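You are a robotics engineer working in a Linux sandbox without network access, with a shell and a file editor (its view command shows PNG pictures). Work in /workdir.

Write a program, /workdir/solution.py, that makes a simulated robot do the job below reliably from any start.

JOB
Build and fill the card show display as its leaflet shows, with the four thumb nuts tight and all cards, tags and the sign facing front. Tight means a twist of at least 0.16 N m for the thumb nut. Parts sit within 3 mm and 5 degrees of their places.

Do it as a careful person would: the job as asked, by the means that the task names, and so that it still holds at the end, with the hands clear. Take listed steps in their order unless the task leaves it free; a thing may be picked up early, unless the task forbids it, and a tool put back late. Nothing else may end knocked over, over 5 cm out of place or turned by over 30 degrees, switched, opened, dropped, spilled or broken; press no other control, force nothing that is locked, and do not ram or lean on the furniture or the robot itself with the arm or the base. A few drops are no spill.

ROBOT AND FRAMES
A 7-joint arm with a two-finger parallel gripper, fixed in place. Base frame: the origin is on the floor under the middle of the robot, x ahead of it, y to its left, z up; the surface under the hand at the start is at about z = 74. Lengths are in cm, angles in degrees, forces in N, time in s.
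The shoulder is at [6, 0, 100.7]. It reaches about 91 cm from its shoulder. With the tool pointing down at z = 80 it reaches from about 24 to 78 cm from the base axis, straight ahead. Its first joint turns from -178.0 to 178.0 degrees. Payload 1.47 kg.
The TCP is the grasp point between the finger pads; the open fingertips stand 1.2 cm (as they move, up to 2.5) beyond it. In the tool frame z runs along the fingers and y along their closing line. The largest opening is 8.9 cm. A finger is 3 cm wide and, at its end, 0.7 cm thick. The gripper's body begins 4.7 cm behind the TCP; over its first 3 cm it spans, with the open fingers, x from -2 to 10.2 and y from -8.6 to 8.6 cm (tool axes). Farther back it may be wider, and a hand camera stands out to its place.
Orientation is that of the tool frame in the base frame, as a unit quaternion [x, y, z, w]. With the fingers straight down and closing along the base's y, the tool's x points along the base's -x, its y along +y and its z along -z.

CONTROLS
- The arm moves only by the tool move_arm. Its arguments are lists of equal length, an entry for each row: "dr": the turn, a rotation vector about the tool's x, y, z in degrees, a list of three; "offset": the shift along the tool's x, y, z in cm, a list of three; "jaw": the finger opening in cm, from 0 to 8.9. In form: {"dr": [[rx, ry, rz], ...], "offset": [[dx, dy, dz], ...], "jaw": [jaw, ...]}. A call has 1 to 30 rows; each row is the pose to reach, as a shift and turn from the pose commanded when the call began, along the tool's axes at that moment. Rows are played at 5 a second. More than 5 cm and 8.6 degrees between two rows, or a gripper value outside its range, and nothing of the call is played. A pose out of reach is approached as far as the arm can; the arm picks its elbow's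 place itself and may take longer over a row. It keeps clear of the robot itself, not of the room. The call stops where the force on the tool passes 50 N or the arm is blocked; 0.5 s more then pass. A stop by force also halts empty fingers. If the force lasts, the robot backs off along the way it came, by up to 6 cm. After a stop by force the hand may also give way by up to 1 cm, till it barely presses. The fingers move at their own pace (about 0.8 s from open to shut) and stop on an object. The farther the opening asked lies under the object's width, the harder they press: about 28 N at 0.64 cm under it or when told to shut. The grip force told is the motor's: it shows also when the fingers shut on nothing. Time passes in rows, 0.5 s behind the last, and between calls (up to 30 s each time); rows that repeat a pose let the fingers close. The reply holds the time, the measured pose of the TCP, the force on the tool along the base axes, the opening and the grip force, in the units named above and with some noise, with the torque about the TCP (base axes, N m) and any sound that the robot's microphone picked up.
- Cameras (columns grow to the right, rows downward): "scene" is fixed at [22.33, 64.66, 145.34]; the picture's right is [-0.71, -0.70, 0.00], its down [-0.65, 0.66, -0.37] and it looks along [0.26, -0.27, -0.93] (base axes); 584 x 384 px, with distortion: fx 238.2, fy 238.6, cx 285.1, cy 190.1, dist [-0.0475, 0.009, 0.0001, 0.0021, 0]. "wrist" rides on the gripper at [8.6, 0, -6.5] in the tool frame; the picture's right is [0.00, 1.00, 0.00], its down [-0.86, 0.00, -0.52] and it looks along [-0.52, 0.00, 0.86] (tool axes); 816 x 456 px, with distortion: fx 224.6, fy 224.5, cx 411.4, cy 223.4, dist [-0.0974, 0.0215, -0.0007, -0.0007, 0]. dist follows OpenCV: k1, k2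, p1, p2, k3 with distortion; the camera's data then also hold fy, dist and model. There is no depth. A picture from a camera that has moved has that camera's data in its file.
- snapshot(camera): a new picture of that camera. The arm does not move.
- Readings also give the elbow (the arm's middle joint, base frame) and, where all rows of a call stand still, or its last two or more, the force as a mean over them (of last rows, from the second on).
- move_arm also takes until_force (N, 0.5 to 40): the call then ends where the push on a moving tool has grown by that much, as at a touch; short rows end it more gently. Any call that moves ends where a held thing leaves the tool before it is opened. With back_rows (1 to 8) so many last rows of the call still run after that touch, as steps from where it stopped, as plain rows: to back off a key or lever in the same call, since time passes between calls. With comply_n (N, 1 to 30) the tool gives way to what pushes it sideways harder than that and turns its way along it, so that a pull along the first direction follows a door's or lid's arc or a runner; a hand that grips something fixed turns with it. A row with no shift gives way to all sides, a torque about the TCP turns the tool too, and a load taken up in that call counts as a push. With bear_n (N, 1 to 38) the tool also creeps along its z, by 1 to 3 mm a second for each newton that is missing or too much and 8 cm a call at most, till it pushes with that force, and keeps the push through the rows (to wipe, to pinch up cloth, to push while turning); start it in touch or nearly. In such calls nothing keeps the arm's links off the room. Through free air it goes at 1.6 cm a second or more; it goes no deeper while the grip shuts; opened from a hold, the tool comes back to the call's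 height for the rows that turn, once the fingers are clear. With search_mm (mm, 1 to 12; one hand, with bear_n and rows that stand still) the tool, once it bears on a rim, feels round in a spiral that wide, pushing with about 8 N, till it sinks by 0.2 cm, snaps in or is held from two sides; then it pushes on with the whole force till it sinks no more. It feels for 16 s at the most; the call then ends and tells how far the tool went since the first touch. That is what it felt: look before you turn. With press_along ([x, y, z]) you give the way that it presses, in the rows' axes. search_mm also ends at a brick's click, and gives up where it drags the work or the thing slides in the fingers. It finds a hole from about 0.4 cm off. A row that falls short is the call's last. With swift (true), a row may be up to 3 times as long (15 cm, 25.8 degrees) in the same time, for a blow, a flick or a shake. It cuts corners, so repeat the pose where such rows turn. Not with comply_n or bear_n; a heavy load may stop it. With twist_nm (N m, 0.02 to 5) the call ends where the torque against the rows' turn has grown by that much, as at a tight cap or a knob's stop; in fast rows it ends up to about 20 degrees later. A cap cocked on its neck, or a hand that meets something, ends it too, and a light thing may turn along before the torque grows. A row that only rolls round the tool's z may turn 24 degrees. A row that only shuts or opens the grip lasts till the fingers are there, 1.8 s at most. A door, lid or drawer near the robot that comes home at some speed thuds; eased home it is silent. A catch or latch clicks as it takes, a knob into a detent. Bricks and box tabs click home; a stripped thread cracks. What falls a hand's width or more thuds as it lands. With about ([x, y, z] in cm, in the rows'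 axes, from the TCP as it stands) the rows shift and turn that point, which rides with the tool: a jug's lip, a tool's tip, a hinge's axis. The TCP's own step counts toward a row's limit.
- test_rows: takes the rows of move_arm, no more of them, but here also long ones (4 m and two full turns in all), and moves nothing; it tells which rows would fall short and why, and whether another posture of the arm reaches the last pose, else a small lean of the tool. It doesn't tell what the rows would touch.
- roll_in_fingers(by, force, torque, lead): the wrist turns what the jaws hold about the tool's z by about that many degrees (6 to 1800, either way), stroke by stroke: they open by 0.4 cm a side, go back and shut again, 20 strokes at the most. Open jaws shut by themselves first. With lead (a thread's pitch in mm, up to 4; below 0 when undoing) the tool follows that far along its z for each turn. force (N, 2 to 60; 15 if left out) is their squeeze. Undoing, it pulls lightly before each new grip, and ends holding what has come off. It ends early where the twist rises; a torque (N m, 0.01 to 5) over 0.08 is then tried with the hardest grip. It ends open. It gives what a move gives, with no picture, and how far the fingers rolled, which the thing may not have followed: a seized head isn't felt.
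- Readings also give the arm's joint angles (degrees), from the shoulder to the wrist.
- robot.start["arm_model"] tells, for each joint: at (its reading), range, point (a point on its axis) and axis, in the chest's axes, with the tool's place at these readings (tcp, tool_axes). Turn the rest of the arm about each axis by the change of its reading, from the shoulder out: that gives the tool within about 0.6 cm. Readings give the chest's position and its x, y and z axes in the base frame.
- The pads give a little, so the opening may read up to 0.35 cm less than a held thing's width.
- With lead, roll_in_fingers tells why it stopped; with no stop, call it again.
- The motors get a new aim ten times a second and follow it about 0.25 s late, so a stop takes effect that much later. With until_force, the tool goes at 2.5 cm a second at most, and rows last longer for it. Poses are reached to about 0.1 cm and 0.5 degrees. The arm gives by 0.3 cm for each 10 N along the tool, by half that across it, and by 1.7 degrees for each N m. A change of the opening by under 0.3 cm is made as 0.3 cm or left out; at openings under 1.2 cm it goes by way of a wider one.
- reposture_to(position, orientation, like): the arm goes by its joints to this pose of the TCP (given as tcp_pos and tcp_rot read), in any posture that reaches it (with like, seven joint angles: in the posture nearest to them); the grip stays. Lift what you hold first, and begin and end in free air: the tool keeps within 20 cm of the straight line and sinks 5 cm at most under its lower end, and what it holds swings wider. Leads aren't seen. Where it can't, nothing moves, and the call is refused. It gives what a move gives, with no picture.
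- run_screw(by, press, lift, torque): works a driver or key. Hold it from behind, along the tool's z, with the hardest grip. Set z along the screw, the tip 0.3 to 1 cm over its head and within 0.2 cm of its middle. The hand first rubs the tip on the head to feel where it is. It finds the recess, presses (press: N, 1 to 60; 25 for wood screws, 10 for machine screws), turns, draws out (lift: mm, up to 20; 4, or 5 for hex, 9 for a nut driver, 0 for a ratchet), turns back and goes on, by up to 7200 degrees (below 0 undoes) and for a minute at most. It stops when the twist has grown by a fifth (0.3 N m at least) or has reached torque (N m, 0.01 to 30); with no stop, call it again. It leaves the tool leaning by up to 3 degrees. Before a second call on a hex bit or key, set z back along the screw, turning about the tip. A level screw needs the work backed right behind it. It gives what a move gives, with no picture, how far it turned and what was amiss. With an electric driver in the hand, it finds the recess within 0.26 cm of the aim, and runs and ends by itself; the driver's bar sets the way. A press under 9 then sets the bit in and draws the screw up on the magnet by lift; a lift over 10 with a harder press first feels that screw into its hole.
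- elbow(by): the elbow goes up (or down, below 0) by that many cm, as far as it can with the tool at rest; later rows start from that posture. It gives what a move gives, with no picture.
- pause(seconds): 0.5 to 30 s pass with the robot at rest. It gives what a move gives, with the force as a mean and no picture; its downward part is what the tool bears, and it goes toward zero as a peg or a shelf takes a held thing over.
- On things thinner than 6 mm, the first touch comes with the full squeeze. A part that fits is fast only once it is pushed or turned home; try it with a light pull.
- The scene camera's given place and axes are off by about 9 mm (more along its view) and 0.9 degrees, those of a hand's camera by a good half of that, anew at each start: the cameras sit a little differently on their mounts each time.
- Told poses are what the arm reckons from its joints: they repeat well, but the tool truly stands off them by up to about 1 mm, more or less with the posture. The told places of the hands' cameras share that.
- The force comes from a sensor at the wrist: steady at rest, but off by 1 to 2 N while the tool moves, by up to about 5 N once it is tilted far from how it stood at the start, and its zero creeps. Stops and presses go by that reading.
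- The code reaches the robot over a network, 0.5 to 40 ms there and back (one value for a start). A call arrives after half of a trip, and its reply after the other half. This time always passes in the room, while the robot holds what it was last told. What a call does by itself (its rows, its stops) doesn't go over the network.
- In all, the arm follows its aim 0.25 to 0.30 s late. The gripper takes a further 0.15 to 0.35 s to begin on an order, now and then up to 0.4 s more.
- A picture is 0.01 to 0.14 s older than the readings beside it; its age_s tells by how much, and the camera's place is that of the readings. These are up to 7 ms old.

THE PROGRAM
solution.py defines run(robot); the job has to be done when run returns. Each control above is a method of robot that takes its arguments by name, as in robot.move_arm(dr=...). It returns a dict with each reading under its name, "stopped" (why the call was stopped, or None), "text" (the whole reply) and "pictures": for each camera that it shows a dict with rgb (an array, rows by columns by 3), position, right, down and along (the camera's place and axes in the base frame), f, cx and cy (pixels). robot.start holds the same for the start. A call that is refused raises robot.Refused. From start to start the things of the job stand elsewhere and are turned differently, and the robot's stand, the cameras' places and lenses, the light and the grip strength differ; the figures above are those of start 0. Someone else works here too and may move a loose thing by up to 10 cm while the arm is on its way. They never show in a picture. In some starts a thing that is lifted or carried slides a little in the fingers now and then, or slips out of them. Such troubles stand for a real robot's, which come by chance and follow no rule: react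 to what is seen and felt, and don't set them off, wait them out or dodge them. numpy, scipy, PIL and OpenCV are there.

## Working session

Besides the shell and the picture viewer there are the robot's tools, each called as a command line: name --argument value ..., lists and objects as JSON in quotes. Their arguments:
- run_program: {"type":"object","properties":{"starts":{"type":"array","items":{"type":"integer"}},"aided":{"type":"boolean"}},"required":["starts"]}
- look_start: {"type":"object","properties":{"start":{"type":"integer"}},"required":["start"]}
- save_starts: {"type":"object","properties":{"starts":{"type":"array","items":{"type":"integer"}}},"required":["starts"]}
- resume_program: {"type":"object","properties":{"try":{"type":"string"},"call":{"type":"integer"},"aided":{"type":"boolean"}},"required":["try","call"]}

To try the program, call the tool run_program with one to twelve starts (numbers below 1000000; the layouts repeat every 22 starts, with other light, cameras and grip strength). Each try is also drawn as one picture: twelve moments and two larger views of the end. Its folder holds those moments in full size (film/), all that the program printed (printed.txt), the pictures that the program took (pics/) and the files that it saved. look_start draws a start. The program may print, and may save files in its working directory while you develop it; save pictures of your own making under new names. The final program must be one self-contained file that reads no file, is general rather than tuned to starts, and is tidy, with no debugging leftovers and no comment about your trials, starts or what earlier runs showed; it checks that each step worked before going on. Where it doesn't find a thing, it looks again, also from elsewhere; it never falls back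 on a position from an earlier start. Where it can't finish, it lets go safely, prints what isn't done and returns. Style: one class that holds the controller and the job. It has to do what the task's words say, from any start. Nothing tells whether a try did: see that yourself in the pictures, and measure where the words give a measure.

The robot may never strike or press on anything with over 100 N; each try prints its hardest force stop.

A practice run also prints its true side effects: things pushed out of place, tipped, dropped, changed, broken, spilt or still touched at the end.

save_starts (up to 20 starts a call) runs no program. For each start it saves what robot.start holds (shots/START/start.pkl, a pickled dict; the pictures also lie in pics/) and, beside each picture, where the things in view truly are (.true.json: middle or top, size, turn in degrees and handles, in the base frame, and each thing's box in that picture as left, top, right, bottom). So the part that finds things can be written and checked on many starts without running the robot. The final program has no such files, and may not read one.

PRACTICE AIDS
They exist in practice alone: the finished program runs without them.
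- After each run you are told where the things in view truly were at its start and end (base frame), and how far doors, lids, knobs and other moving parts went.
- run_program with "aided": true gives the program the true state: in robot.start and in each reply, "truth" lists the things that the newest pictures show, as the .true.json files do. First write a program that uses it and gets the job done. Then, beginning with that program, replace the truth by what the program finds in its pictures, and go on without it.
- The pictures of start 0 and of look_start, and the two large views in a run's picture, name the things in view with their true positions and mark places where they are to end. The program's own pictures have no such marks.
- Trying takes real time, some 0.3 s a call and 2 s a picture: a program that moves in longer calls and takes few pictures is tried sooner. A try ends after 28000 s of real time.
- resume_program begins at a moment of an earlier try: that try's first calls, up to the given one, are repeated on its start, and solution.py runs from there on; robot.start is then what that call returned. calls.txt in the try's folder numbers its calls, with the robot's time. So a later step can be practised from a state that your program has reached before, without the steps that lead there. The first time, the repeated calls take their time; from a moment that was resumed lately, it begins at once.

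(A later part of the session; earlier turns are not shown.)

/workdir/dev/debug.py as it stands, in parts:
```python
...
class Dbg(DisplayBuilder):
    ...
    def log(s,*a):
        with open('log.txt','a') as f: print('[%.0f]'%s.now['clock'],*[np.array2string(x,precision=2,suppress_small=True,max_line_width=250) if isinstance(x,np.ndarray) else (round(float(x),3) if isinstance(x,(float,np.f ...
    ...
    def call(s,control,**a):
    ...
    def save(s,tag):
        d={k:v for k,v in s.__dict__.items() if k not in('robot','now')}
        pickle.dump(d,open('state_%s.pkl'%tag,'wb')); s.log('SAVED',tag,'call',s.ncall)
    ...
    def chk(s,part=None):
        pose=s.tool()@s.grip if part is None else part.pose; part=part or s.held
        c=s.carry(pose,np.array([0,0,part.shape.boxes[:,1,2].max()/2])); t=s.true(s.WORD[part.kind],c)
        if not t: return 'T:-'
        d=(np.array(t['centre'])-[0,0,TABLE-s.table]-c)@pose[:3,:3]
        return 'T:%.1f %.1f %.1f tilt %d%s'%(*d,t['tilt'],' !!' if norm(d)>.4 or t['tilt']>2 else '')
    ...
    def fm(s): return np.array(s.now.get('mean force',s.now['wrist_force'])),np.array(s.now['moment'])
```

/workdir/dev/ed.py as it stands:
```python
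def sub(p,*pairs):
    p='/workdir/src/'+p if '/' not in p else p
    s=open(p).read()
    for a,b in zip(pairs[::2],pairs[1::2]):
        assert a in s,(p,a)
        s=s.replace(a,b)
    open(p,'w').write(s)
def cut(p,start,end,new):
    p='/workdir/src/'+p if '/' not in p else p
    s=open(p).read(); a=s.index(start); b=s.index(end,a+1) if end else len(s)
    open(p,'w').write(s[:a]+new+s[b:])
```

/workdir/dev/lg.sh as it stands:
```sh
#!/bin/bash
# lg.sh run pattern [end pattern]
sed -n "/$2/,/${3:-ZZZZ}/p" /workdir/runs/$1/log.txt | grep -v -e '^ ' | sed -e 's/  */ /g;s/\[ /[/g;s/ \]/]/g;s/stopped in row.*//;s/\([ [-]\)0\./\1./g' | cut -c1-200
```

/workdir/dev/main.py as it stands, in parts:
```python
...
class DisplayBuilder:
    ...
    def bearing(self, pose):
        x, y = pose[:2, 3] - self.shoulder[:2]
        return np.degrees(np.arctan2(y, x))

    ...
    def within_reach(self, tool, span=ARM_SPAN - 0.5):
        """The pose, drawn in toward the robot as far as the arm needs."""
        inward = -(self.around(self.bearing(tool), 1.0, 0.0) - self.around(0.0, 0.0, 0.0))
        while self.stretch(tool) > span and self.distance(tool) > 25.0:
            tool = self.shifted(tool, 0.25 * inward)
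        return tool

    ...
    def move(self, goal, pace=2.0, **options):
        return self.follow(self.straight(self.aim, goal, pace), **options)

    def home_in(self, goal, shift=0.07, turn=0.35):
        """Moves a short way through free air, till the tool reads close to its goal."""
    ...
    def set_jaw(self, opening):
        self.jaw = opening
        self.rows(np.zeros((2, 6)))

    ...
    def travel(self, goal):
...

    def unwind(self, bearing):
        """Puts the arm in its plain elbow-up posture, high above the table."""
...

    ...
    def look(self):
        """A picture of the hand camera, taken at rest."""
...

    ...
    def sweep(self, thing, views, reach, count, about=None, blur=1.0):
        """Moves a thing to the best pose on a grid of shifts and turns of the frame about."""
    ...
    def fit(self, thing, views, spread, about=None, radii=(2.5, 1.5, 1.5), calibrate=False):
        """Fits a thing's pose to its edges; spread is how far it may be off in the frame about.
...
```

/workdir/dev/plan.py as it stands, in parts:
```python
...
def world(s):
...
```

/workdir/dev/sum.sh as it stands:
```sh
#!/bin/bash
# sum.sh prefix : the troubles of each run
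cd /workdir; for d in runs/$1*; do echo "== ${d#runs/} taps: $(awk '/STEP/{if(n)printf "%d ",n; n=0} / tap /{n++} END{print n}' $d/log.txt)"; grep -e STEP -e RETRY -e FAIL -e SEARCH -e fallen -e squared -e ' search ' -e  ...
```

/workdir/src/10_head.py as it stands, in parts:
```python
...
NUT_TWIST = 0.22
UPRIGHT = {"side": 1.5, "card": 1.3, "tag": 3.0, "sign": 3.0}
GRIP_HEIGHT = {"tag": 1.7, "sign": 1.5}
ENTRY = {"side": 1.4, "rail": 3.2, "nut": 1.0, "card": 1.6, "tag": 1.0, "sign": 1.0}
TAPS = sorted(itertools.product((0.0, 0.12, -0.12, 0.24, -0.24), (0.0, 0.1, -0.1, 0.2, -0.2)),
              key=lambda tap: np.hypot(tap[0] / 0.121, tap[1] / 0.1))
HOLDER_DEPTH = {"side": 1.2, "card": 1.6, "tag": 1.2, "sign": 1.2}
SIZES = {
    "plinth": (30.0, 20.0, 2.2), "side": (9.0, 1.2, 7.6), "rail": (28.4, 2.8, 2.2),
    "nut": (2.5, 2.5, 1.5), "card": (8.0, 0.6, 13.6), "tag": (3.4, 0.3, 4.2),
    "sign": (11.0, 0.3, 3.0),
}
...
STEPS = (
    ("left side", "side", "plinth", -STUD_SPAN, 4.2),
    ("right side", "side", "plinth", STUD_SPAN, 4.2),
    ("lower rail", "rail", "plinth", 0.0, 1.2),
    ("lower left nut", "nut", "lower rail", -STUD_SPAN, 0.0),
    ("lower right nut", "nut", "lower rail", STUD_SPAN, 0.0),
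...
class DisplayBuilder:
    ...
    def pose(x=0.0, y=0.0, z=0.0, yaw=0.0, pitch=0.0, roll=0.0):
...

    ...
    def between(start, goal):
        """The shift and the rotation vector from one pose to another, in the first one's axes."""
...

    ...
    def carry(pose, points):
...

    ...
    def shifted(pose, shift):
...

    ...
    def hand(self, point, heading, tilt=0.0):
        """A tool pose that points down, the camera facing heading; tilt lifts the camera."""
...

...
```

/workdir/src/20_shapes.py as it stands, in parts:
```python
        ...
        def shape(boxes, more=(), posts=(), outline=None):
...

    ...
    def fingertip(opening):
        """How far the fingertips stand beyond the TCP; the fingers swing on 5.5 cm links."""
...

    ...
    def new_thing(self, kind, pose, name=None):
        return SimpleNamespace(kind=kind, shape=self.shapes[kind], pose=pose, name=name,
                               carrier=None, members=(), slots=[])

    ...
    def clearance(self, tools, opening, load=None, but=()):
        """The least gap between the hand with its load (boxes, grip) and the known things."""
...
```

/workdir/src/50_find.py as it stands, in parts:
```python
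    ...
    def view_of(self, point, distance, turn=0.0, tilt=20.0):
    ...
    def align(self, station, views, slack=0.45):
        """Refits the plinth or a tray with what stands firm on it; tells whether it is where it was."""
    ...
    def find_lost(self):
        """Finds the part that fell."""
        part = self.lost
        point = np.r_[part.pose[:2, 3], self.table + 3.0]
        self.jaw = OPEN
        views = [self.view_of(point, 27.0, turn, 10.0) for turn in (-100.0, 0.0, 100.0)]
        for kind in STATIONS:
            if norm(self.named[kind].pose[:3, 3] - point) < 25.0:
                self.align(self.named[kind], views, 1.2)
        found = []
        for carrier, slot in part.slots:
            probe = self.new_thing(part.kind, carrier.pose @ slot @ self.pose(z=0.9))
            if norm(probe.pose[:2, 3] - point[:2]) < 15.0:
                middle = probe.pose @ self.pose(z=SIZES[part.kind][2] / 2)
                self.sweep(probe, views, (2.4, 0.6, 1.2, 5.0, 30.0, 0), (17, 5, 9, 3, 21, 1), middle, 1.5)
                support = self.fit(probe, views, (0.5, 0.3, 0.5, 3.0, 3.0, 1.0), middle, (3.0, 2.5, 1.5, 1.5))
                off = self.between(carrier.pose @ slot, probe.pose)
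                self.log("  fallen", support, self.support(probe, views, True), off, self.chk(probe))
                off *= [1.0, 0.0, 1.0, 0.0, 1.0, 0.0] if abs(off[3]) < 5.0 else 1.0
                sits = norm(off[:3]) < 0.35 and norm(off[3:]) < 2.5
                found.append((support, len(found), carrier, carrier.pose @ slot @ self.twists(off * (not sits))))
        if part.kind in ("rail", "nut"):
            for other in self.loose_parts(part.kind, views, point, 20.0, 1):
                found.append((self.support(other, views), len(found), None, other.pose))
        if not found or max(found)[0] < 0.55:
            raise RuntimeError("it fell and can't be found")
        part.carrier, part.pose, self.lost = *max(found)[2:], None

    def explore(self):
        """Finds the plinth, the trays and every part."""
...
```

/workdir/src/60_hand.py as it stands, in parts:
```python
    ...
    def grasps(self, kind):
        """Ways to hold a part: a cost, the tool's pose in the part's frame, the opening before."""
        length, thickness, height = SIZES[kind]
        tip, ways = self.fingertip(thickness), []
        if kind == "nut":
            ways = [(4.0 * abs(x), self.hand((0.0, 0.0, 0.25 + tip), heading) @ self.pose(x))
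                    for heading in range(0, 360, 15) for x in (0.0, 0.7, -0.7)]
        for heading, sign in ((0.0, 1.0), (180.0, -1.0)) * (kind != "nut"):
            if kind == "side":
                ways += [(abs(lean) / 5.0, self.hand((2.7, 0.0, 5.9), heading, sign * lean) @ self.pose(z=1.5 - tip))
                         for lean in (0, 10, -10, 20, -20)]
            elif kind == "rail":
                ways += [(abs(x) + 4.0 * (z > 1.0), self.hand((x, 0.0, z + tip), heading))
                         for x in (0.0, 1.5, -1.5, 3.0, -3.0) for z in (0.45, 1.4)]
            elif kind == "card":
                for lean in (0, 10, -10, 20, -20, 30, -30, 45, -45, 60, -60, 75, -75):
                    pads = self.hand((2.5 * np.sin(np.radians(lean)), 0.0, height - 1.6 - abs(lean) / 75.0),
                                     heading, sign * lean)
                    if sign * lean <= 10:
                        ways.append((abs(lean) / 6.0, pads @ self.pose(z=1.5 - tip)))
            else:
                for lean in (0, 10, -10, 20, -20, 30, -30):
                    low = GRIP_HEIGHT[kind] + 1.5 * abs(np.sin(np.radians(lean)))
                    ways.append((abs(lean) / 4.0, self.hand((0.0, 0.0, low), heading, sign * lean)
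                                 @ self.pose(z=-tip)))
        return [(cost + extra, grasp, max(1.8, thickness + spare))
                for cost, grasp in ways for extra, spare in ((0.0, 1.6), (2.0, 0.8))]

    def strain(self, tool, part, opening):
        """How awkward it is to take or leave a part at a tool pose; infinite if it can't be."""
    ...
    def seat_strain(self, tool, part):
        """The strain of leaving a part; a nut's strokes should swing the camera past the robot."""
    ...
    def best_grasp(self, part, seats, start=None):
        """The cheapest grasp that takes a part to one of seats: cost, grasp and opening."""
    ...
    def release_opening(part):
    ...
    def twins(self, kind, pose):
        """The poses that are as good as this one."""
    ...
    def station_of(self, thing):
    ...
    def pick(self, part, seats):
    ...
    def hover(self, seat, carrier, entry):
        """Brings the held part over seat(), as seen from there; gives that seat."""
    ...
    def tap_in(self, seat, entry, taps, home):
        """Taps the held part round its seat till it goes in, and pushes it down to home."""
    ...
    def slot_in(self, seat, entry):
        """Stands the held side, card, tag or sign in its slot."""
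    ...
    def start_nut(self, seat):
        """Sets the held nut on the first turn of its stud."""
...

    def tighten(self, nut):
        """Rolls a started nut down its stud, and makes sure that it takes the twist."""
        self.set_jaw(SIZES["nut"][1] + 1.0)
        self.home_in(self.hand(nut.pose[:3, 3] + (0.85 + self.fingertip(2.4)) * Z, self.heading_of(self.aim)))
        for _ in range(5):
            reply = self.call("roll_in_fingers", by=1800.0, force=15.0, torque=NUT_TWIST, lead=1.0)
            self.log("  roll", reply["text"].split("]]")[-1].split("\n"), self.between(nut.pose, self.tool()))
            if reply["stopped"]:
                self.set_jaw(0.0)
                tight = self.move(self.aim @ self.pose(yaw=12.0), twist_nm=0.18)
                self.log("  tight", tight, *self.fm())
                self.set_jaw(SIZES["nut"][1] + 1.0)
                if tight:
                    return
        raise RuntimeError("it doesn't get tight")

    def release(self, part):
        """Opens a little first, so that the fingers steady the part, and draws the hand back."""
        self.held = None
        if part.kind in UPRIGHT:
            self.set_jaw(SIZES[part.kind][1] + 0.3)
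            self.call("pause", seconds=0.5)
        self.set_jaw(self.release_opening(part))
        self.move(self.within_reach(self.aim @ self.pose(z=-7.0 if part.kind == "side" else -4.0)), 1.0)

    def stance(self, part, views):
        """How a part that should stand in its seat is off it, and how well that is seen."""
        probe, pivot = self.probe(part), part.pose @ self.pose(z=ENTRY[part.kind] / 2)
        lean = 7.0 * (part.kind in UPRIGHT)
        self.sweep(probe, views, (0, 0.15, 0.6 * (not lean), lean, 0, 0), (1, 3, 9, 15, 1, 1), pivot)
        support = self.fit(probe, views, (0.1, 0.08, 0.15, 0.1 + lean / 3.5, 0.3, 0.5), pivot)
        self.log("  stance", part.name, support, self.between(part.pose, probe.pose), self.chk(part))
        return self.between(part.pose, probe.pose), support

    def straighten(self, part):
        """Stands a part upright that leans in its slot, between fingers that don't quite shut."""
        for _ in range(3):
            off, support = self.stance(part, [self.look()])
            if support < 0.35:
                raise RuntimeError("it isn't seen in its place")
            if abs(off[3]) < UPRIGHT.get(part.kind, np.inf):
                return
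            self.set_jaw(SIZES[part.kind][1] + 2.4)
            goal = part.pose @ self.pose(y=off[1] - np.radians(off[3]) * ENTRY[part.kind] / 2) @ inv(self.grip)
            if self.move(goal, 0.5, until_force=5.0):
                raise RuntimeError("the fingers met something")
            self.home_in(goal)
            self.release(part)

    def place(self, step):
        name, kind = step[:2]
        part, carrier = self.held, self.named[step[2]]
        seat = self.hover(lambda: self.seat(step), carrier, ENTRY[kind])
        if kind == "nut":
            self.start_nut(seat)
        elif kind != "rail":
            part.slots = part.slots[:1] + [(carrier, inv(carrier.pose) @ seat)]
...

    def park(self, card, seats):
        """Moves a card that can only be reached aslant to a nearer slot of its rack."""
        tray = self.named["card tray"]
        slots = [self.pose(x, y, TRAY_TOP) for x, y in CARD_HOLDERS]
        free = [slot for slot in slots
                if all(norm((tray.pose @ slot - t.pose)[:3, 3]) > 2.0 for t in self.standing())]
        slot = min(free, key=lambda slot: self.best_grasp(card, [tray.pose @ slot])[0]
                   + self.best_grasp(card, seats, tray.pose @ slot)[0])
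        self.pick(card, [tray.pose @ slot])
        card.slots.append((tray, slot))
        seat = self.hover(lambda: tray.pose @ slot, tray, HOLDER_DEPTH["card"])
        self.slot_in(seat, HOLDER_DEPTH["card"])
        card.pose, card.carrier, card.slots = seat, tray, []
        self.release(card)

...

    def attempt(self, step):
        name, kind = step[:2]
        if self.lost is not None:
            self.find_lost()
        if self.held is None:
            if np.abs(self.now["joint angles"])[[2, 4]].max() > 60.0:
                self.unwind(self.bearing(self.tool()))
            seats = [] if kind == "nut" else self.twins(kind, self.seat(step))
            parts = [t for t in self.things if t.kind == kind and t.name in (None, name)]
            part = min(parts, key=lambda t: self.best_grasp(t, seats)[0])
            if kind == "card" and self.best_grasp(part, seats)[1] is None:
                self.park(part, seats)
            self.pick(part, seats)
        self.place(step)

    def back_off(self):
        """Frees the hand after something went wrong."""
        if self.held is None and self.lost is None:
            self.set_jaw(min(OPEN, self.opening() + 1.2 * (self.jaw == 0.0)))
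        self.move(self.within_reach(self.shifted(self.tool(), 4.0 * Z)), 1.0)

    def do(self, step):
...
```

```bash
cd /workdir/dev && cat > e1.py <<'E'
from ed import *
sub('10_head.py','''UPRIGHT = {"side": 1.5, "card": 1.3, "tag": 3.0, "sign": 3.0}
''','''FLAT = ("card", "tag", "sign")
PLAY = 0.12
LEAN_LIMIT = {"card": 2.1, "tag": 3.8, "sign": 3.8}
''')
sub('20_shapes.py','carrier=None, members=(), slots=[])','carrier=None, members=(), slots=[], loose=kind == "nut")')
cut('60_hand.py','    def release(self','    def park(','''    def release(self, part):
        """Opens a little first, so that the fingers steady the part, and draws the hand back."""
        self.held = None
        if part.kind in HOLDER_DEPTH:
            self.set_jaw(SIZES[part.kind][1] + 0.3)
            self.call("pause", seconds=0.5)
        self.set_jaw(self.release_opening(part))
        self.move(self.within_reach(self.aim @ self.pose(z=-7.0 if part.kind == "side" else -4.0)), 1.0)

    # ------------------------------------------------------------------ standing parts steady

    @staticmethod
    def sway(part, lean, height):
        """How far back a flat part is at some height when it leans on its slot's rim."""
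        return np.sign(lean) * PLAY / 2 + (height - ENTRY[part.kind]) * np.tan(np.radians(lean))

    def nudge(self, part, tool, lean):
        """The tool's pose, shifted across a flat part so that one finger pushes it to this lean."""
        _, thickness, height = SIZES[part.kind]
        local, opening, way = inv(part.pose) @ tool, self.release_opening(part), np.sign(lean)
        pad = self.carry(local, np.array([
            (x, -way * np.sign(local[1, 1]) * opening / 2, self.fingertip(opening) - back)
            for x in (-1.4, 1.4) for back in np.linspace(0.1, 3.0, 30)]))
        pad = pad[pad[:, 2] < height]
        gaps = way * (self.sway(part, lean, pad[:, 2]) - pad[:, 1]) - thickness / 2
        return self.shifted(tool, way * gaps.min() * part.pose[:3, 1])

    def straddle(self, part):
        """A free tool pose with the fingertips on both sides of a flat part's top."""
        opening, height = self.release_opening(part), SIZES[part.kind][2]
        options = []
        for heading, roll, tilt in itertools.product((0.0, 180.0), (0, 15, 25, 32, 40, -15, -25, -32, -40),
                                                     (0, 10, -10, 20, -20)):
            tips = self.pose(roll=roll) @ self.hand((0.0, 0.0, 0.0), heading, tilt)
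            tips[2, 3] = height - 0.65 - opening / 2 * abs(tips[2, 1]) + 1.3 * abs(tips[2, 0])
            options.append((abs(roll) / 4.0 + abs(tilt) / 4.0,
                            part.pose @ tips @ self.pose(z=-self.fingertip(opening))))
        best = np.inf, None
        for cost, tool in sorted(options, key=lambda option: option[0]):
            if cost < best[0]:
                cost += self.strain(tool, part, opening)
            if cost < best[0]:
                way = [self.nudge(part, tool, lean) for lean in self.leans(part)] + [tool @ self.pose(z=-3.0)]
                if self.clearance(way, opening, but=[part]).min() > 0.25:
                    best = cost, tool
        if best[1] is None:
            raise RuntimeError("it leans and can't be reached")
        return best[1]

    @staticmethod
    def leans(part):
        return np.degrees(PLAY / ENTRY[part.kind]) * np.array([-0.75, 0.27])

    def steady(self, part, top):
        """Leaves a flat part, whose top stands off by top, resting lightly on its slot's back rim.

        Bolt upright it only balances on its thin foot, and the least jolt would tip it as far as
        the slot lets it. A push to the front levers its foot to the back; then it is pushed back.
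        """
        tool = self.straddle(part)
        start = self.shifted(tool, top * part.pose[:3, 1])
        self.jaw = self.release_opening(part)
        self.travel(self.within_reach(start @ self.pose(z=-3.0)))
        if self.move(start, 0.5, until_force=4.0):
            raise RuntimeError("the fingers met something")
        for lean in self.leans(part):
            goal = self.nudge(part, tool, lean)
            self.move(goal, 0.15, until_force=4.0)
            self.log("  nudge", lean, self.between(goal, self.tool())[:3], self.chk(part))
        self.move(self.shifted(tool, self.sway(part, lean, SIZES[part.kind][2]) * part.pose[:3, 1]), 0.3)
        self.move(self.within_reach(self.aim @ self.pose(z=-4.0)), 1.0)

    def stance(self, part, views):
        """How far back the top of a part in its seat stands off, or None if it isn't seen there."""
        self.align(self.station_of(part), views, 0.3)
        probe, pivot = self.probe(part), part.pose @ self.pose(z=ENTRY[part.kind] / 2)
        lean = 7.0 * (part.kind in FLAT)
        self.sweep(probe, views, (0, 0, 0.3 * (not lean), lean, 0, 0), (1, 1, 5, 29, 1, 1), pivot)
        support = self.fit(probe, views, (0.1, 0.05, 0.15, 0.1 + lean / 3.5, 0.3, 0.5), pivot)
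        top = self.between(part.pose, probe.pose @ self.pose(z=SIZES[part.kind][2]))[1]
        self.log("  stance", part.name, support, top, self.between(part.pose, probe.pose), self.chk(part))
        return top if support > 0.4 else None

    def over(self, part):
        """A free tool pose above a part, with the camera in line with it."""
        tools = []
        for heading in (0.0, 180.0):
            tool = part.pose @ self.hand((0.0, 0.0, part.shape.boxes[:, 1, 2].max() + 5.5), heading)
            while self.clearance([self.within_reach(tool)], self.jaw)[0] < 1.5:
                tool = self.shifted(tool, Z)
            tools.append(self.within_reach(tool))
        return min(tools, key=lambda tool: self.strain(tool, part, self.jaw)
                   + norm(self.between(self.aim, tool)[3:]) / 60.0)

    def inspect(self, part):
        """Makes sure that a part sits in its seat, and sets it right where it leans."""
        for _ in range(5):
            self.travel(self.over(part))
            top = self.stance(part, [self.look()])
            if top is None:
                point = self.carry(part.pose, SIZES[part.kind][2] * Z)
                top = self.stance(part, [self.view_of(point, 20.0, turn) for turn in (-70.0, 70.0)])
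            if top is None:
                self.lost = self.named.pop(part.name)
                raise RuntimeError("it isn't seen in its place")
            if part.kind not in FLAT or abs(top) < self.sway(part, LEAN_LIMIT[part.kind], SIZES[part.kind][2]):
                return
            self.steady(part, top)
        raise RuntimeError("it doesn't stay upright")

    # ------------------------------------------------------------------ the job

    def place(self, step):
        name, kind = step[:2]
        part, carrier = self.held, self.named[step[2]]
        seat = self.hover(lambda: self.seat(step), carrier, ENTRY[kind])
        if kind == "nut":
            self.start_nut(seat)
        elif kind != "rail":
            part.slots = part.slots[:1] + [(carrier, inv(carrier.pose) @ seat)]
            self.slot_in(seat, ENTRY[kind])
        elif not self.tap_in(seat, ENTRY[kind], TAPS, 0.3):
            raise RuntimeError("it doesn't go onto its studs")
        self.named[name], part.name, part.carrier, part.pose = part, name, carrier, self.seat(step)
        if kind in FLAT:
            foot = self.between(part.pose, self.tool() @ self.grip)[1]
            part.pose = part.pose @ self.pose(y=np.clip(0.0, foot - PLAY / 2, foot + PLAY / 2))
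        self.release(part)
        if kind in FLAT:
            self.steady(part, 0.0)

''')
cut('60_hand.py','    def tighten','    def release(self','''    def tighten(self, nut):
        """Rolls a started nut down its stud, and makes sure that it takes the twist."""
        self.jaw = SIZES["nut"][1] + 1.2
        goal = min((self.hand(nut.pose[:3, 3] + (0.85 + self.fingertip(2.4)) * Z, heading)
                    for heading in range(0, 360, 15)), key=lambda tool: self.seat_strain(tool, nut))
        self.travel(self.shifted(goal, 3.5 * Z))
        if self.move(goal, 0.5, until_force=6.0):
            raise RuntimeError("the fingers met something")
        self.home_in(goal)
        for _ in range(6):
            reply = self.call("roll_in_fingers", by=1800.0, force=15.0, torque=NUT_TWIST, lead=1.0)
            self.log("  roll", reply["text"].split("]]")[-1].split("\\n"), self.between(nut.pose, self.tool()))
            if reply["stopped"]:
                self.set_jaw(0.0)
                nut.loose = not self.move(self.aim @ self.pose(yaw=12.0), twist_nm=0.18)
                self.log("  tight", not nut.loose, *self.fm())
                self.set_jaw(SIZES["nut"][1] + 1.0)
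                if not nut.loose:
                    return self.release(nut)
        raise RuntimeError("it doesn't get tight")

''')
cut('60_hand.py','    def attempt','    def back_off','''    def fetch(self, step):
        name, kind = step[:2]
        if np.abs(self.now["joint angles"])[[2, 4]].max() > 60.0:
            self.unwind(self.bearing(self.tool()))
        seats = [] if kind == "nut" else self.twins(kind, self.seat(step))
        parts = [t for t in self.things if t.kind == kind and t.name in (None, name)]
        part = min(parts, key=lambda t: self.best_grasp(t, seats)[0])
        if kind == "card" and self.best_grasp(part, seats)[1] is None:
            self.park(part, seats)
        self.pick(part, seats)

    def attempt(self, step):
        """Takes a step on from wherever it stands."""
        if self.lost is not None:
            self.find_lost()
        if step[0] not in self.named:
            if self.held is None:
                self.fetch(step)
            self.place(step)
        part = self.named[step[0]]
        if part.loose:
            self.tighten(part)
        self.inspect(part)

''')
sub('60_hand.py','''        return [(cost + extra, grasp, max(1.8, thickness + spare))
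                for cost, grasp in ways for extra, spare in ((0.0, 1.6), (2.0, 0.8))]''','''        spares = ((0.0, 2.8), (2.0, 1.6)) if kind == "card" else ((0.0, 1.6), (2.0, 0.8))
        return [(cost + extra, grasp, max(1.8, thickness + spare))
                for cost, grasp in ways for extra, spare in spares]''')
sub('50_find.py','''                off *= [1.0, 0.0, 1.0, 0.0, 1.0, 0.0] if abs(off[3]) < 5.0 else 1.0
''','''                off *= [1.0, 0.0, 1.0, 0.0, 1.0, 0.0] if abs(off[3]) < 8.0 else 1.0
                off[2] = max(off[2], 0.0)
''')
E
python3 e1.py; cat > r1.py <<'E'
def run(robot):
    b=Dbg(robot)
    try:
        b.explore(); b.save('explored')
        for st in STEPS: b.do(st); b.save(st[0].replace(' ','_'))
        b.log('TILTS',b.tilts())
        for st in STEPS[8:]: b.do(st)
        b.unwind(25.0); b.look(); b.log('END',b.tilts())
    except Exception: b.log('FAIL',traceback.format_exc()); print(traceback.format_exc()[-100:])
E
cat >> debug.py <<'E'
    def tilts(s):
        T={}
        for c in ('scene','wrist'):
            for t in s.robot.snapshot(camera=c).get('truth') or []: T[t['name'][:3]]=t['tilt']
            s.ncall+=1
            with open('rec.pkl','ab') as f: pickle.dump(('x',{},'-'),f)
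            with open('calls.log','a') as f: print(s.ncall,'tilts',file=f)
        return ' '.join('%s%d'%kv for kv in T.items() if kv[1])
E
sed -i 's/-e END -e Error/-e END -e TILTS -e Error/' sum.sh; ./build.sh dev/r1.py; grep -n UPRIGHT ../src/*; python3 - <<'E'
from plan import *
for s in range(22):
    b=world(s); out=[]; t0=time.time()
    for st in STEPS[8:]:
        part=b.named[st[0]]; part.pose=b.seat(st)
    for st in STEPS[8:]:
        part=b.named[st[0]]
        try: T=inv(part.pose)@b.straddle(part); out.append('%s:%d/%d'%(st[0][:3],round(np.degrees(np.arcsin(T[1,2]))),round(np.degrees(np.arcsin(T[2,0])))))
        except RuntimeError: out.append(st[0][:3]+':NONE')
    print(s,*[o for o in out if not o.endswith(':0/0')],'%.1fs'%(time.time()-t0))
E
```

```text
0 whi:40/0 pin:NONE tea:NONE sig:NONE 0.7s
1 whi:40/0 pin:NONE tea:NONE sig:NONE 0.7s
2 whi:40/0 pin:NONE tea:-40/0 sig:NONE 0.7s
3 whi:40/0 pin:NONE tea:NONE sig:NONE 0.7s
4 whi:40/0 pin:NONE tea:-40/0 sig:NONE 0.7s
5 whi:NONE pin:NONE tea:NONE sig:NONE 0.9s
6 whi:40/0 pin:NONE tea:NONE sig:NONE 0.7s
7 whi:NONE pin:NONE tea:-40/0 sig:NONE 0.8s
8 whi:NONE pin:NONE tea:-40/0 sig:NONE 1.0s
9 whi:40/0 pin:NONE tea:NONE sig:NONE 0.9s
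10 whi:NONE pin:NONE tea:NONE sig:NONE 1.0s
11 whi:NONE pin:NONE tea:-40/0 sig:NONE 1.1s
12 whi:NONE pin:NONE tea:-40/0 sig:NONE 0.7s
13 whi:40/0 pin:NONE tea:-40/0 sig:NONE 0.7s
14 whi:40/0 pin:NONE tea:-40/0 sig:NONE 0.7s
15 whi:NONE pin:NONE tea:-40/0 sig:NONE 0.7s
16 whi:40/0 pin:NONE tea:-40/0 sig:NONE 0.7s
17 whi:NONE pin:NONE tea:-40/0 sig:NONE 0.7s
18 whi:40/0 pin:NONE tea:-40/0 sig:NONE 0.8s
19 whi:40/0 pin:NONE tea:-40/0 sig:NONE 0.8s
20 whi:40/0 pin:NONE tea:-40/0 sig:NONE 0.7s
21 whi:40/0 pin:NONE tea:-40/0 sig:NONE 0.7s
```

run_program --starts '[100,107,109,111,112]' --aided true

```text
start 100: the program ran to its end; ended at 1594 s after 1039 calls; force stops 0; side effects: show side0 is still touched; picture: runs/017_start100/film.png
truly, at the start (base frame, cm): display plinth middle [35.0, 47.2, 75.1], turned -164.0 degrees; slotted rail middle [56.3, 20.0, 76.0], turned 47.0 degrees; slotted rail middle [63.1, 14.4, 75.9], turned 37.0 degrees; stepped side middle [47.1, 19.0, 80.3], turned -43.0 degrees; stepped side middle [56.6, 29.3, 80.3], turned -43.0 degrees; red card slab middle [6.1, 73.4, 81.7], turned -45.0 degrees; blue card slab middle [-3.7, 63.7, 81.7], turned -45.0 degrees; yellow card slab middle [12.7, 79.8, 81.7], turned -45.0 degrees; green card slab middle [2.8, 70.1, 81.7], turned -45.0 degrees; purple card slab middle [9.4, 76.6, 81.7], turned -45.0 degrees; orange card slab middle [-0.5, 66.9, 81.7], turned -45.0 degrees; white price tag middle [8.9, 59.3, 77.0], turned -45.0 degrees; pink price tag middle [13.2, 63.5, 77.0], turned -45.0 degrees; teal price tag middle [4.7, 55.1, 77.0], turned -45.0 degrees; display sign middle [18.8, 69.3, 76.4], turned -45.0 degrees; thumb nut middle [40.3, 21.2, 75.6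], turned 137.0 degrees
truly, at the end (base frame, cm): display plinth middle [35.0, 47.2, 75.1], turned -164.0 degrees; slotted rail middle [56.3, 20.0, 76.0], turned 47.0 degrees; slotted rail middle [63.1, 14.4, 75.9], turned 37.0 degrees; stepped side middle [22.9, 45.8, 81.6], turned -164.0 degrees; stepped side middle [48.4, 46.7, 80.2], turned -164.0 degrees; red card slab middle [6.1, 73.4, 81.7], turned -45.0 degrees; blue card slab middle [-3.7, 63.7, 81.7], turned -45.0 degrees; yellow card slab middle [12.7, 79.8, 81.7], turned -45.0 degrees; green card slab middle [2.8, 70.1, 81.7], turned -45.0 degrees; purple card slab middle [9.4, 76.6, 81.7], turned -45.0 degrees; orange card slab middle [-0.5, 66.9, 81.7], turned -45.0 degrees; white price tag middle [8.9, 59.3, 77.0], turned -45.0 degrees; pink price tag middle [13.2, 63.5, 77.0], turned -45.0 degrees; teal price tag middle [4.7, 55.1, 77.0], turned -45.0 degrees; display sign middle [18.8, 69.3, 76.4], turned -45.0 degrees; thumb nut middle [40.3, 21.2, 75.6], turned 137.0 degrees
eel_rim
    raise RuntimeError("the slot's rim isn't felt")
RuntimeError: the slot's rim isn't felt

start 107: the program ran to its end; ended at 1880 s after 729 calls; force stops 0; side effects: none; picture: runs/017_start107/film.png
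truly, at the start (base frame, cm): display plinth middle [44.3, -4.0, 75.1], turned -173.0 degrees; slotted rail middle [45.1, -35.4, 76.0], turned 1.0 degrees; slotted rail middle [44.6, -50.6, 75.1], turned 163.0 degrees; stepped side middle [38.0, -29.4, 80.3], turned -89.0 degrees; stepped side middle [52.0, -29.1, 80.3], turned -89.0 degrees; red card slab middle [47.4, 35.9, 81.7], turned -91.0 degrees; blue card slab middle [33.6, 36.2, 81.7], turned -91.0 degrees; yellow card slab middle [56.6, 35.8, 81.7], turned -91.0 degrees; green card slab middle [42.8, 36.0, 81.7], turned -91.0 degrees; purple card slab middle [52.0, 35.9, 81.7], turned -91.0 degrees; orange card slab middle [38.2, 36.1, 81.7], turned -91.0 degrees; white price tag middle [39.3, 24.1, 77.0], turned -91.0 degrees; pink price tag middle [45.3, 24.0, 77.0], turned -91.0 degrees; teal price tag middle [33.3, 24.2, 77.0], turned -91.0 degrees; display sign middle [53.3, 24.0, 76.4], turned -91.0 degrees; thumb nut middle [34.9, -22.9, 75.6], turned 91.0 degrees
truly, at the end (base frame, cm): display plinth middle [44.3, -4.1, 75.1], turned -173.0 degrees; slotted rail middle [45.3, -11.2, 83.5], turned 7.0 degrees; slotted rail middle [44.5, -5.3, 79.5], turned -172.0 degrees; stepped side middle [32.2, -9.9, 80.2], turned -173.0 degrees; stepped side middle [57.6, -6.5, 80.2], turned -173.0 degrees; red card slab middle [50.1, 1.2, 81.4], turned -173.0 degrees; blue card slab middle [37.3, -0.4, 81.4], turned -173.0 degrees; yellow card slab middle [51.1, -4.4, 85.8], turned -172.0 degrees; green card slab middle [38.1, -6.2, 85.8], turned -172.0 degrees; purple card slab middle [51.9, -10.8, 89.8], turned -173.0 degrees; orange card slab middle [38.9, -12.0, 89.8], turned -173.0 degrees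; white price tag middle [43.7, 0.5, 77.3], turned -173.0 degrees; pink price tag middle [44.6, -5.3, 81.7], turned -172.0 degrees; teal price tag middle [45.4, -11.2, 85.7], turned -173.0 degrees; display sign middle [43.3, 4.0, 76.7], turned -173.0 degrees; thumb nut middle [32.6, -12.9, 85.3], turned 179.0 degrees

start 109: the program ran to its end; ended at 1932 s after 769 calls; force stops 0; side effects: none; picture: runs/017_start109/film.png
truly, at the start (base frame, cm): display plinth middle [33.6, 36.9, 75.1], turned -119.0 degrees; slotted rail middle [61.6, 10.4, 76.0], turned 51.0 degrees; slotted rail middle [66.0, 6.9, 76.0], turned 51.0 degrees; stepped side middle [52.5, 8.8, 80.3], turned -39.0 degrees; stepped side middle [61.3, 19.7, 80.3], turned -39.0 degrees; red card slab middle [9.8, 61.1, 81.7], turned -44.0 degrees; blue card slab middle [0.1, 51.2, 81.7], turned -44.0 degrees; yellow card slab middle [16.2, 67.7, 81.7], turned -44.0 degrees; green card slab middle [6.5, 57.8, 81.7], turned -44.0 degrees; purple card slab middle [13.0, 64.4, 81.7], turned -44.0 degrees; orange card slab middle [3.3, 54.5, 81.7], turned -44.0 degrees; white price tag middle [12.9, 47.1, 77.0], turned -44.0 degrees; pink price tag middle [17.1, 51.4, 77.0], turned -44.0 degrees; teal price tag middle [8.7, 42.8, 77.0], turned -44.0 degrees; display sign middle [22.5, 57.3, 76.4], turned -44.0 degrees; thumb nut middle [45.5, 10.6, 75.6], turned 141.0 degrees
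truly, at the end (base frame, cm): display plinth middle [33.6, 36.9, 75.1], turned -119.0 degrees; slotted rail middle [34.7, 36.2, 79.5], turned 61.0 degrees; slotted rail middle [40.0, 33.4, 83.5], turned 61.0 degrees; stepped side middle [43.5, 46.0, 80.2], turned -119.0 degrees; red card slab middle [32.9, 44.7, 81.4], turned -119.0 degrees; blue card slab middle [26.6, 33.4, 81.4], turned -119.0 degrees; yellow card slab middle [37.8, 42.0, 85.8], turned -119.0 degrees; green card slab middle [31.6, 30.6, 85.8], turned -119.0 degrees; purple card slab middle [43.3, 39.0, 89.8], turned -119.0 degrees; orange card slab middle [37.1, 27.6, 89.8], turned -119.0 degrees; white price tag middle [29.7, 39.1, 77.3], turned -119.0 degrees; pink price tag middle [34.7, 36.2, 81.7], turned -119.0 degrees; teal price tag middle [40.0, 33.5, 85.7], turned -119.0 degrees; display sign middle [26.5, 40.9, 76.7], turned -119.0 degrees; thumb nut middle [33.8, 22.1, 85.3], turned -114.0 degrees; thumb nut middle [28.5, 25.1, 81.3], turned -83.0 degrees

start 111: the program ran to its end; ended at 275 s after 152 calls; force stops 1, the hardest at 54 N; side effects: none; picture: runs/017_start111/film.png
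truly, at the start (base frame, cm): display plinth middle [34.4, 45.8, 75.1], turned -46.0 degrees; slotted rail middle [55.9, 18.8, 76.0], turned 43.0 degrees; slotted rail middle [59.7, 14.7, 76.0], turned 43.0 degrees; stepped side middle [46.6, 18.4, 80.3], turned -47.0 degrees; stepped side middle [56.8, 28.0, 80.3], turned -47.0 degrees; red card slab middle [8.8, 72.5, 81.7], turned -47.0 degrees; blue card slab middle [-1.3, 63.0, 81.7], turned -47.0 degrees; yellow card slab middle [15.4, 78.8, 81.7], turned -47.0 degrees; green card slab middle [5.4, 69.3, 81.7], turned -47.0 degrees; purple card slab middle [12.1, 75.7, 81.7], turned -47.0 degrees; orange card slab middle [2.1, 66.2, 81.7], turned -47.0 degrees; white price tag middle [11.3, 58.4, 77.0], turned -47.0 degrees; pink price tag middle [15.7, 62.5, 77.0], turned -47.0 degrees; teal price tag middle [7.0, 54.3, 77.0], turned -47.0 degrees; display sign middle [21.4, 68.2, 76.4], turned -47.0 degrees; thumb nut middle [39.9, 21.1, 75.6], turned 133.0 degrees
truly, at the end (base frame, cm): display plinth middle [34.3, 45.8, 75.1], turned -46.0 degrees; slotted rail middle [55.9, 18.8, 76.0], turned 43.0 degrees; slotted rail middle [59.7, 14.7, 76.0], turned 43.0 degrees; stepped side middle [46.6, 18.4, 80.3], turned -47.0 degrees; stepped side middle [36.8, 68.5, 79.4], turned -32.0 degrees; red card slab middle [8.8, 72.5, 81.7], turned -47.0 degrees; blue card slab middle [-1.3, 63.0, 81.7], turned -47.0 degrees; yellow card slab middle [15.4, 78.8, 81.7], turned -47.0 degrees; green card slab middle [5.4, 69.3, 81.7], turned -47.0 degrees; purple card slab middle [12.1, 75.7, 81.7], turned -47.0 degrees; orange card slab middle [2.1, 66.2, 81.7], turned -47.0 degrees; white price tag middle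 [11.3, 58.4, 77.0], turned -47.0 degrees; pink price tag middle [15.7, 62.5, 77.0], turned -47.0 degrees; teal price tag middle [7.0, 54.3, 77.0], turned -47.0 degrees; display sign middle [21.4, 68.2, 76.4], turned -47.0 degrees; thumb nut middle [39.9, 21.1, 75.6], turned 133.0 degrees
_lost
    raise RuntimeError("it fell and can't be found")
RuntimeError: it fell and can't be found

start 112: the program ran to its end; ended at 2016 s after 792 calls; force stops 0; side effects: none; picture: runs/017_start112/film.png
truly, at the start (base frame, cm): display plinth middle [45.8, 35.6, 75.1], turned -149.0 degrees; slotted rail middle [69.5, 10.6, 76.0], turned 56.0 degrees; slotted rail middle [74.2, 7.5, 76.0], turned 56.0 degrees; stepped side middle [60.5, 8.3, 80.3], turned -34.0 degrees; stepped side middle [68.4, 19.9, 80.3], turned -34.0 degrees; red card slab middle [21.2, 60.1, 81.7], turned -54.0 degrees; blue card slab middle [10.1, 51.9, 81.7], turned -54.0 degrees; yellow card slab middle [28.7, 65.6, 81.7], turned -54.0 degrees; green card slab middle [17.5, 57.4, 81.7], turned -54.0 degrees; purple card slab middle [25.0, 62.8, 81.7], turned -54.0 degrees; orange card slab middle [13.8, 54.6, 81.7], turned -54.0 degrees; white price tag middle [22.1, 45.8, 77.0], turned -54.0 degrees; pink price tag middle [26.9, 49.4, 77.0], turned -54.0 degrees; teal price tag middle [17.3, 42.3, 77.0], turned -54.0 degrees; display sign middle [33.2, 54.3, 76.4], turned -54.0 degrees; thumb nut middle [53.5, 9.5, 75.6], turned 146.0 degrees
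truly, at the end (base frame, cm): display plinth middle [45.9, 35.4, 75.1], turned -149.0 degrees; slotted rail middle [46.5, 34.5, 79.5], turned 31.0 degrees; slotted rail middle [49.6, 29.3, 83.5], turned 31.0 degrees; stepped side middle [37.1, 25.2, 80.2], turned -149.0 degrees; stepped side middle [59.0, 38.5, 80.2], turned -149.0 degrees; red card slab middle [49.2, 42.5, 81.4], turned -149.0 degrees; blue card slab middle [38.0, 35.9, 81.4], turned -149.0 degrees; yellow card slab middle [52.1, 37.8, 85.8], turned -149.0 degrees; green card slab middle [41.0, 31.1, 85.8], turned -149.0 degrees; purple card slab middle [55.2, 32.7, 89.8], turned -149.0 degrees; orange card slab middle [44.2, 25.8, 89.8], turned -149.0 degrees; white price tag middle [43.5, 39.2, 77.3], turned -149.0 degrees; pink price tag middle [46.5, 34.4, 81.7], turned -149.0 degrees; teal price tag middle [49.7, 29.3, 85.7], turned -149.0 degrees; display sign middle [41.6, 42.4, 76.7], turned -149.0 degrees; thumb nut middle [57.4, 41.1, 81.3], turned -112.0 degrees
```

```bash
cd /workdir && dev/sum.sh 017 8; dev/lg.sh 017_start111 'calibrate' FAIL | head -30; dev/lg.sh 017_start100 'STEP left' 'STEP lower' | awk '/ tap /{printf "%s%s%s ",$3,$4,$NF; next}{print}' | cut -c1-500 | head -24
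```

```text
== 017_start100 taps: 1 186 0
right side: [173] squared 2.38 T:-.2 -.0 .0 tilt 1
right side: [262] squared .266 T:-2.5 -.0 .1 tilt 0 !!
right side: [452] squared .16 T:-2.7 -.1 .1 tilt 0 !!
right side: [612] RETRY it doesn't go into its slot []
right side: [706] squared .795 T:-2.8 -.0 -.0 tilt 0 !!
right side: [880] squared -.072 T:-3.5 -.0 .1 tilt 0 !!
right side: [1054] RETRY it doesn't go into its slot []
right side: [1141] squared .652 T:-3.5 -.0 .1 tilt 0 !!
== 017_start107 taps: 1 1 1 1 1 1 1 1 1 5 1 2 2 2 2 1 1 1 0
red card: [1506] RETRY the fingers met something []
purple card: [1795] RETRY the fingers met something []
purple card: [1800] TILTS dis3 pur4 whi4
purple card: [1880] END dis3 pur4 whi4
== 017_start109 taps: 3 1 1 1 1 1 3 1 1 2 1 1 2 1 1 1 1 1 0
right side: [183] squared -.246 T:-.1 .1 .1 tilt 0
lower right nut: [457] SEARCH nut
blue card: [1487] RETRY the fingers met something []
orange card: [1746] squared .058 T:0.0 -.0 -.1 tilt 0
purple card: [1852] TILTS dis2 pur2 ora2
purple card: [1932] END dis2 pur2 ora2
== 017_start111 taps: 9 0
left side: [212] squared .018 T:0.2 -.1 -3.8 tilt 10 !!
left side: [216] RETRY it slipped out of the fingers []
left side: [232] fallen .181 .162 [3.81 -.31 2.56 -4.84 -19.53 .34] T:9.8 2.0 -6.5 tilt 80 !!
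left side: [232] RETRY it fell and can't be found [('stepped side', [36.8, 68.5, 79.4], -32.0, 80)]
left side: [253] fallen .224 .232 [3.85 -.37 2.53 -5.44 -18.36 -.] T:9.8 2.1 -6.2 tilt 80 !!
left side: [253] RETRY it fell and can't be found [('stepped side', [36.8, 68.5, 79.4], -32.0, 80)]
left side: [275] fallen .2 .187 [3.84 -.37 2.52 -5.42 -18.66 .14] T:9.8 2.1 -6.2 tilt 80 !!
left side: [275] RETRY it fell and can't be found [('stepped side', [36.8, 68.5, 79.4], -32.0, 80)]
== 017_start112 taps: 2 2 1 1 1 1 1 4 1 1 1 1 1 1 10 1 1 1 0
blue card: [1438] RETRY the fingers met something []
green card: [1667] squared .068 T:0.1 .0 .1 tilt 0
yellow card: [1764] squared .102 T:0.1 -.0 .1 tilt 0
purple card: [1937] TILTS red2 ora2
purple card: [2016] END red2 ora2
[50] calibrate [1. .99 .7 .89 .92] [.19 .57 .01 -.18 -.31 -.15] [34.35 45.8 73.91]
[65] align card tray .694 .744 [.4 -.72 -.05 .07 -.24 -.13]
[65] colours ['blue card', 'orange card', 'green card', 'red card', 'purple card', 'yellow card']
[65] colours ['teal tag', 'white tag', 'pink tag']
[79] align kit tray .691 .695 [-.17 -.67 -.11 -.08 -.1 .06]
[79] loose rail [.96 .96 .94 .94 .74 .73 .73 .71 .7 .67 .66 .34]
[79] rail .963 [9.81 .01 .96 -1.12 -1.15 90.] [59.73 14.67 74.78]
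[79] rail .94 [4.2 .01 .95 -1.01 -1.05 90.] [55.89 18.76 74.75]
[79] loose nut [.81 .78 .75 .74 .73 .64 .63 .63 .6 .6 .55 .5]
[79] nut .805 [-8.51 -3.5 1.01 .12 .07 46.85] [44.64 25.63 74.79]
[79] nut .775 [-8.48 -10. 1.01 .12 .06 46.85] [39.92 21.16 74.81]
[79] nut .753 [-8.48 9.51 1.03 .12 .06 46.85] [54.15 34.51 74.8]
[79] nut .74 [-8.51 3.03 1.01 .12 .07 46.85] [49.41 30.09 74.79]
[79] SAVED explored call 38
[79] STEP left side
[79] pick None [2.7 -. 6.89] .0 2.8
[85] align kit tray .754 .797 [.02 -.13 -.16 -.05 -.14 -.01]
[85] own .827
[92] gripped 1.22 [-.2 -.01 .24] [.04 -.06 .01] [.01 -.01 .02 .18 -.06 -.03] [17.1 36.6 15.3 92.7 -11.6 52.3 -6.6]
[94] lifted 1.22 [. -.2 -.8] [.03 -.01 .] T:0.1 -.1 .1 tilt 0
[100] align plinth .957 .925 [.04 -.02 . .07 -.09 -.08]
[102] held T:0.1 -.1 -.1 tilt 4 !!
[102] align plinth .771 .771 [-.01 -.02 .03 -.03 -.01 -.06]
[109] rim .3
[118] tap (0.0, .0) [.06 .05] -.466
[119] home [.05 .07 .93 .1 .12 .14] [-.3 -.3 .8] [.03 -.06 .01]
[126] tap (0.12, .0) [.11 .03] -.466
[127] home [.12 .09 .91 .01 -.09 .03] [-.7 -.5 1.3] [.04 -.02 .01]
[136] tap (-.12, .0) [-.13 -.03] -.503
[138] home [-.07 .05 .9 .07 -.24 .03] [-.7 .5 .8] [.11 . .01]
[81] STEP left side
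[81] pick None [2.7 -. 6.89] .0 2.8
[87] align kit tray .755 .821 [.07 -.19 -.15 .01 .11 .06]
[87] own .845
[94] gripped 1.18 [-.03 -.1 -.16] [-.01 -.01 .01] [.01 -.01 -.02 .15 -.02 .04] [16.3 37.7 17.9 91.3 -13.2 53.2 -8.8]
[97] lifted 1.18 [-.5 .1 -1.3] [-.01 -.08 -.01] T:0.1 .1 .2 tilt 0
[103] align plinth .991 .973 [.03 -.01 -.02 .12 -.05 .05]
[106] held T:0.1 -.0 .2 tilt 0
[106] align plinth .948 .908 [.04 -.04 -.02 .11 -.06 .12]
[113] rim -.107
(0.0,.0)-.554 [126] home [.03 .02 .02 -.1 .11 .18] [-.2 -1. .7] [-.03 -.03 .]
[135] align plinth .91 .882 [-.03 .02 -.01 .1 -.13 -.05]
[135] stance left side .768 -.0 [.04 . -.11 .01 .03 .07] T:0.1 -.0 .0 tilt 0
[135] SAVED left_side call 68
[135] STEP right side
[135] pick None [2.7 -. 6.89] .0 2.8
[141] align kit tray .825 .843 [-.01 .17 -.06 .08 .08 -.06]
[141] own .8
[147] gripped 1.18 [-.56 -.09 .05] [.01 -.06 .] [-. -.01 -.02 -.02 .07 -.13] [16.2 14.5 10. 126. -3.7 39.8 -19.]
[150] lifted 1.18 [-.4 -.1 -.7] [.03 -.06 .] T:-.0 .0 -1.3 tilt 0 !!
[156] align plinth .893 .852 [-.05 -.04 -.03 -.06 .13 -.16]
[159] held T:0.0 .0 -1.7 tilt 3 !!
[159] align plinth .809 .797 [-.02 -.01 -.02 -.07 .12 -.11]
[163] rim 1.835
```

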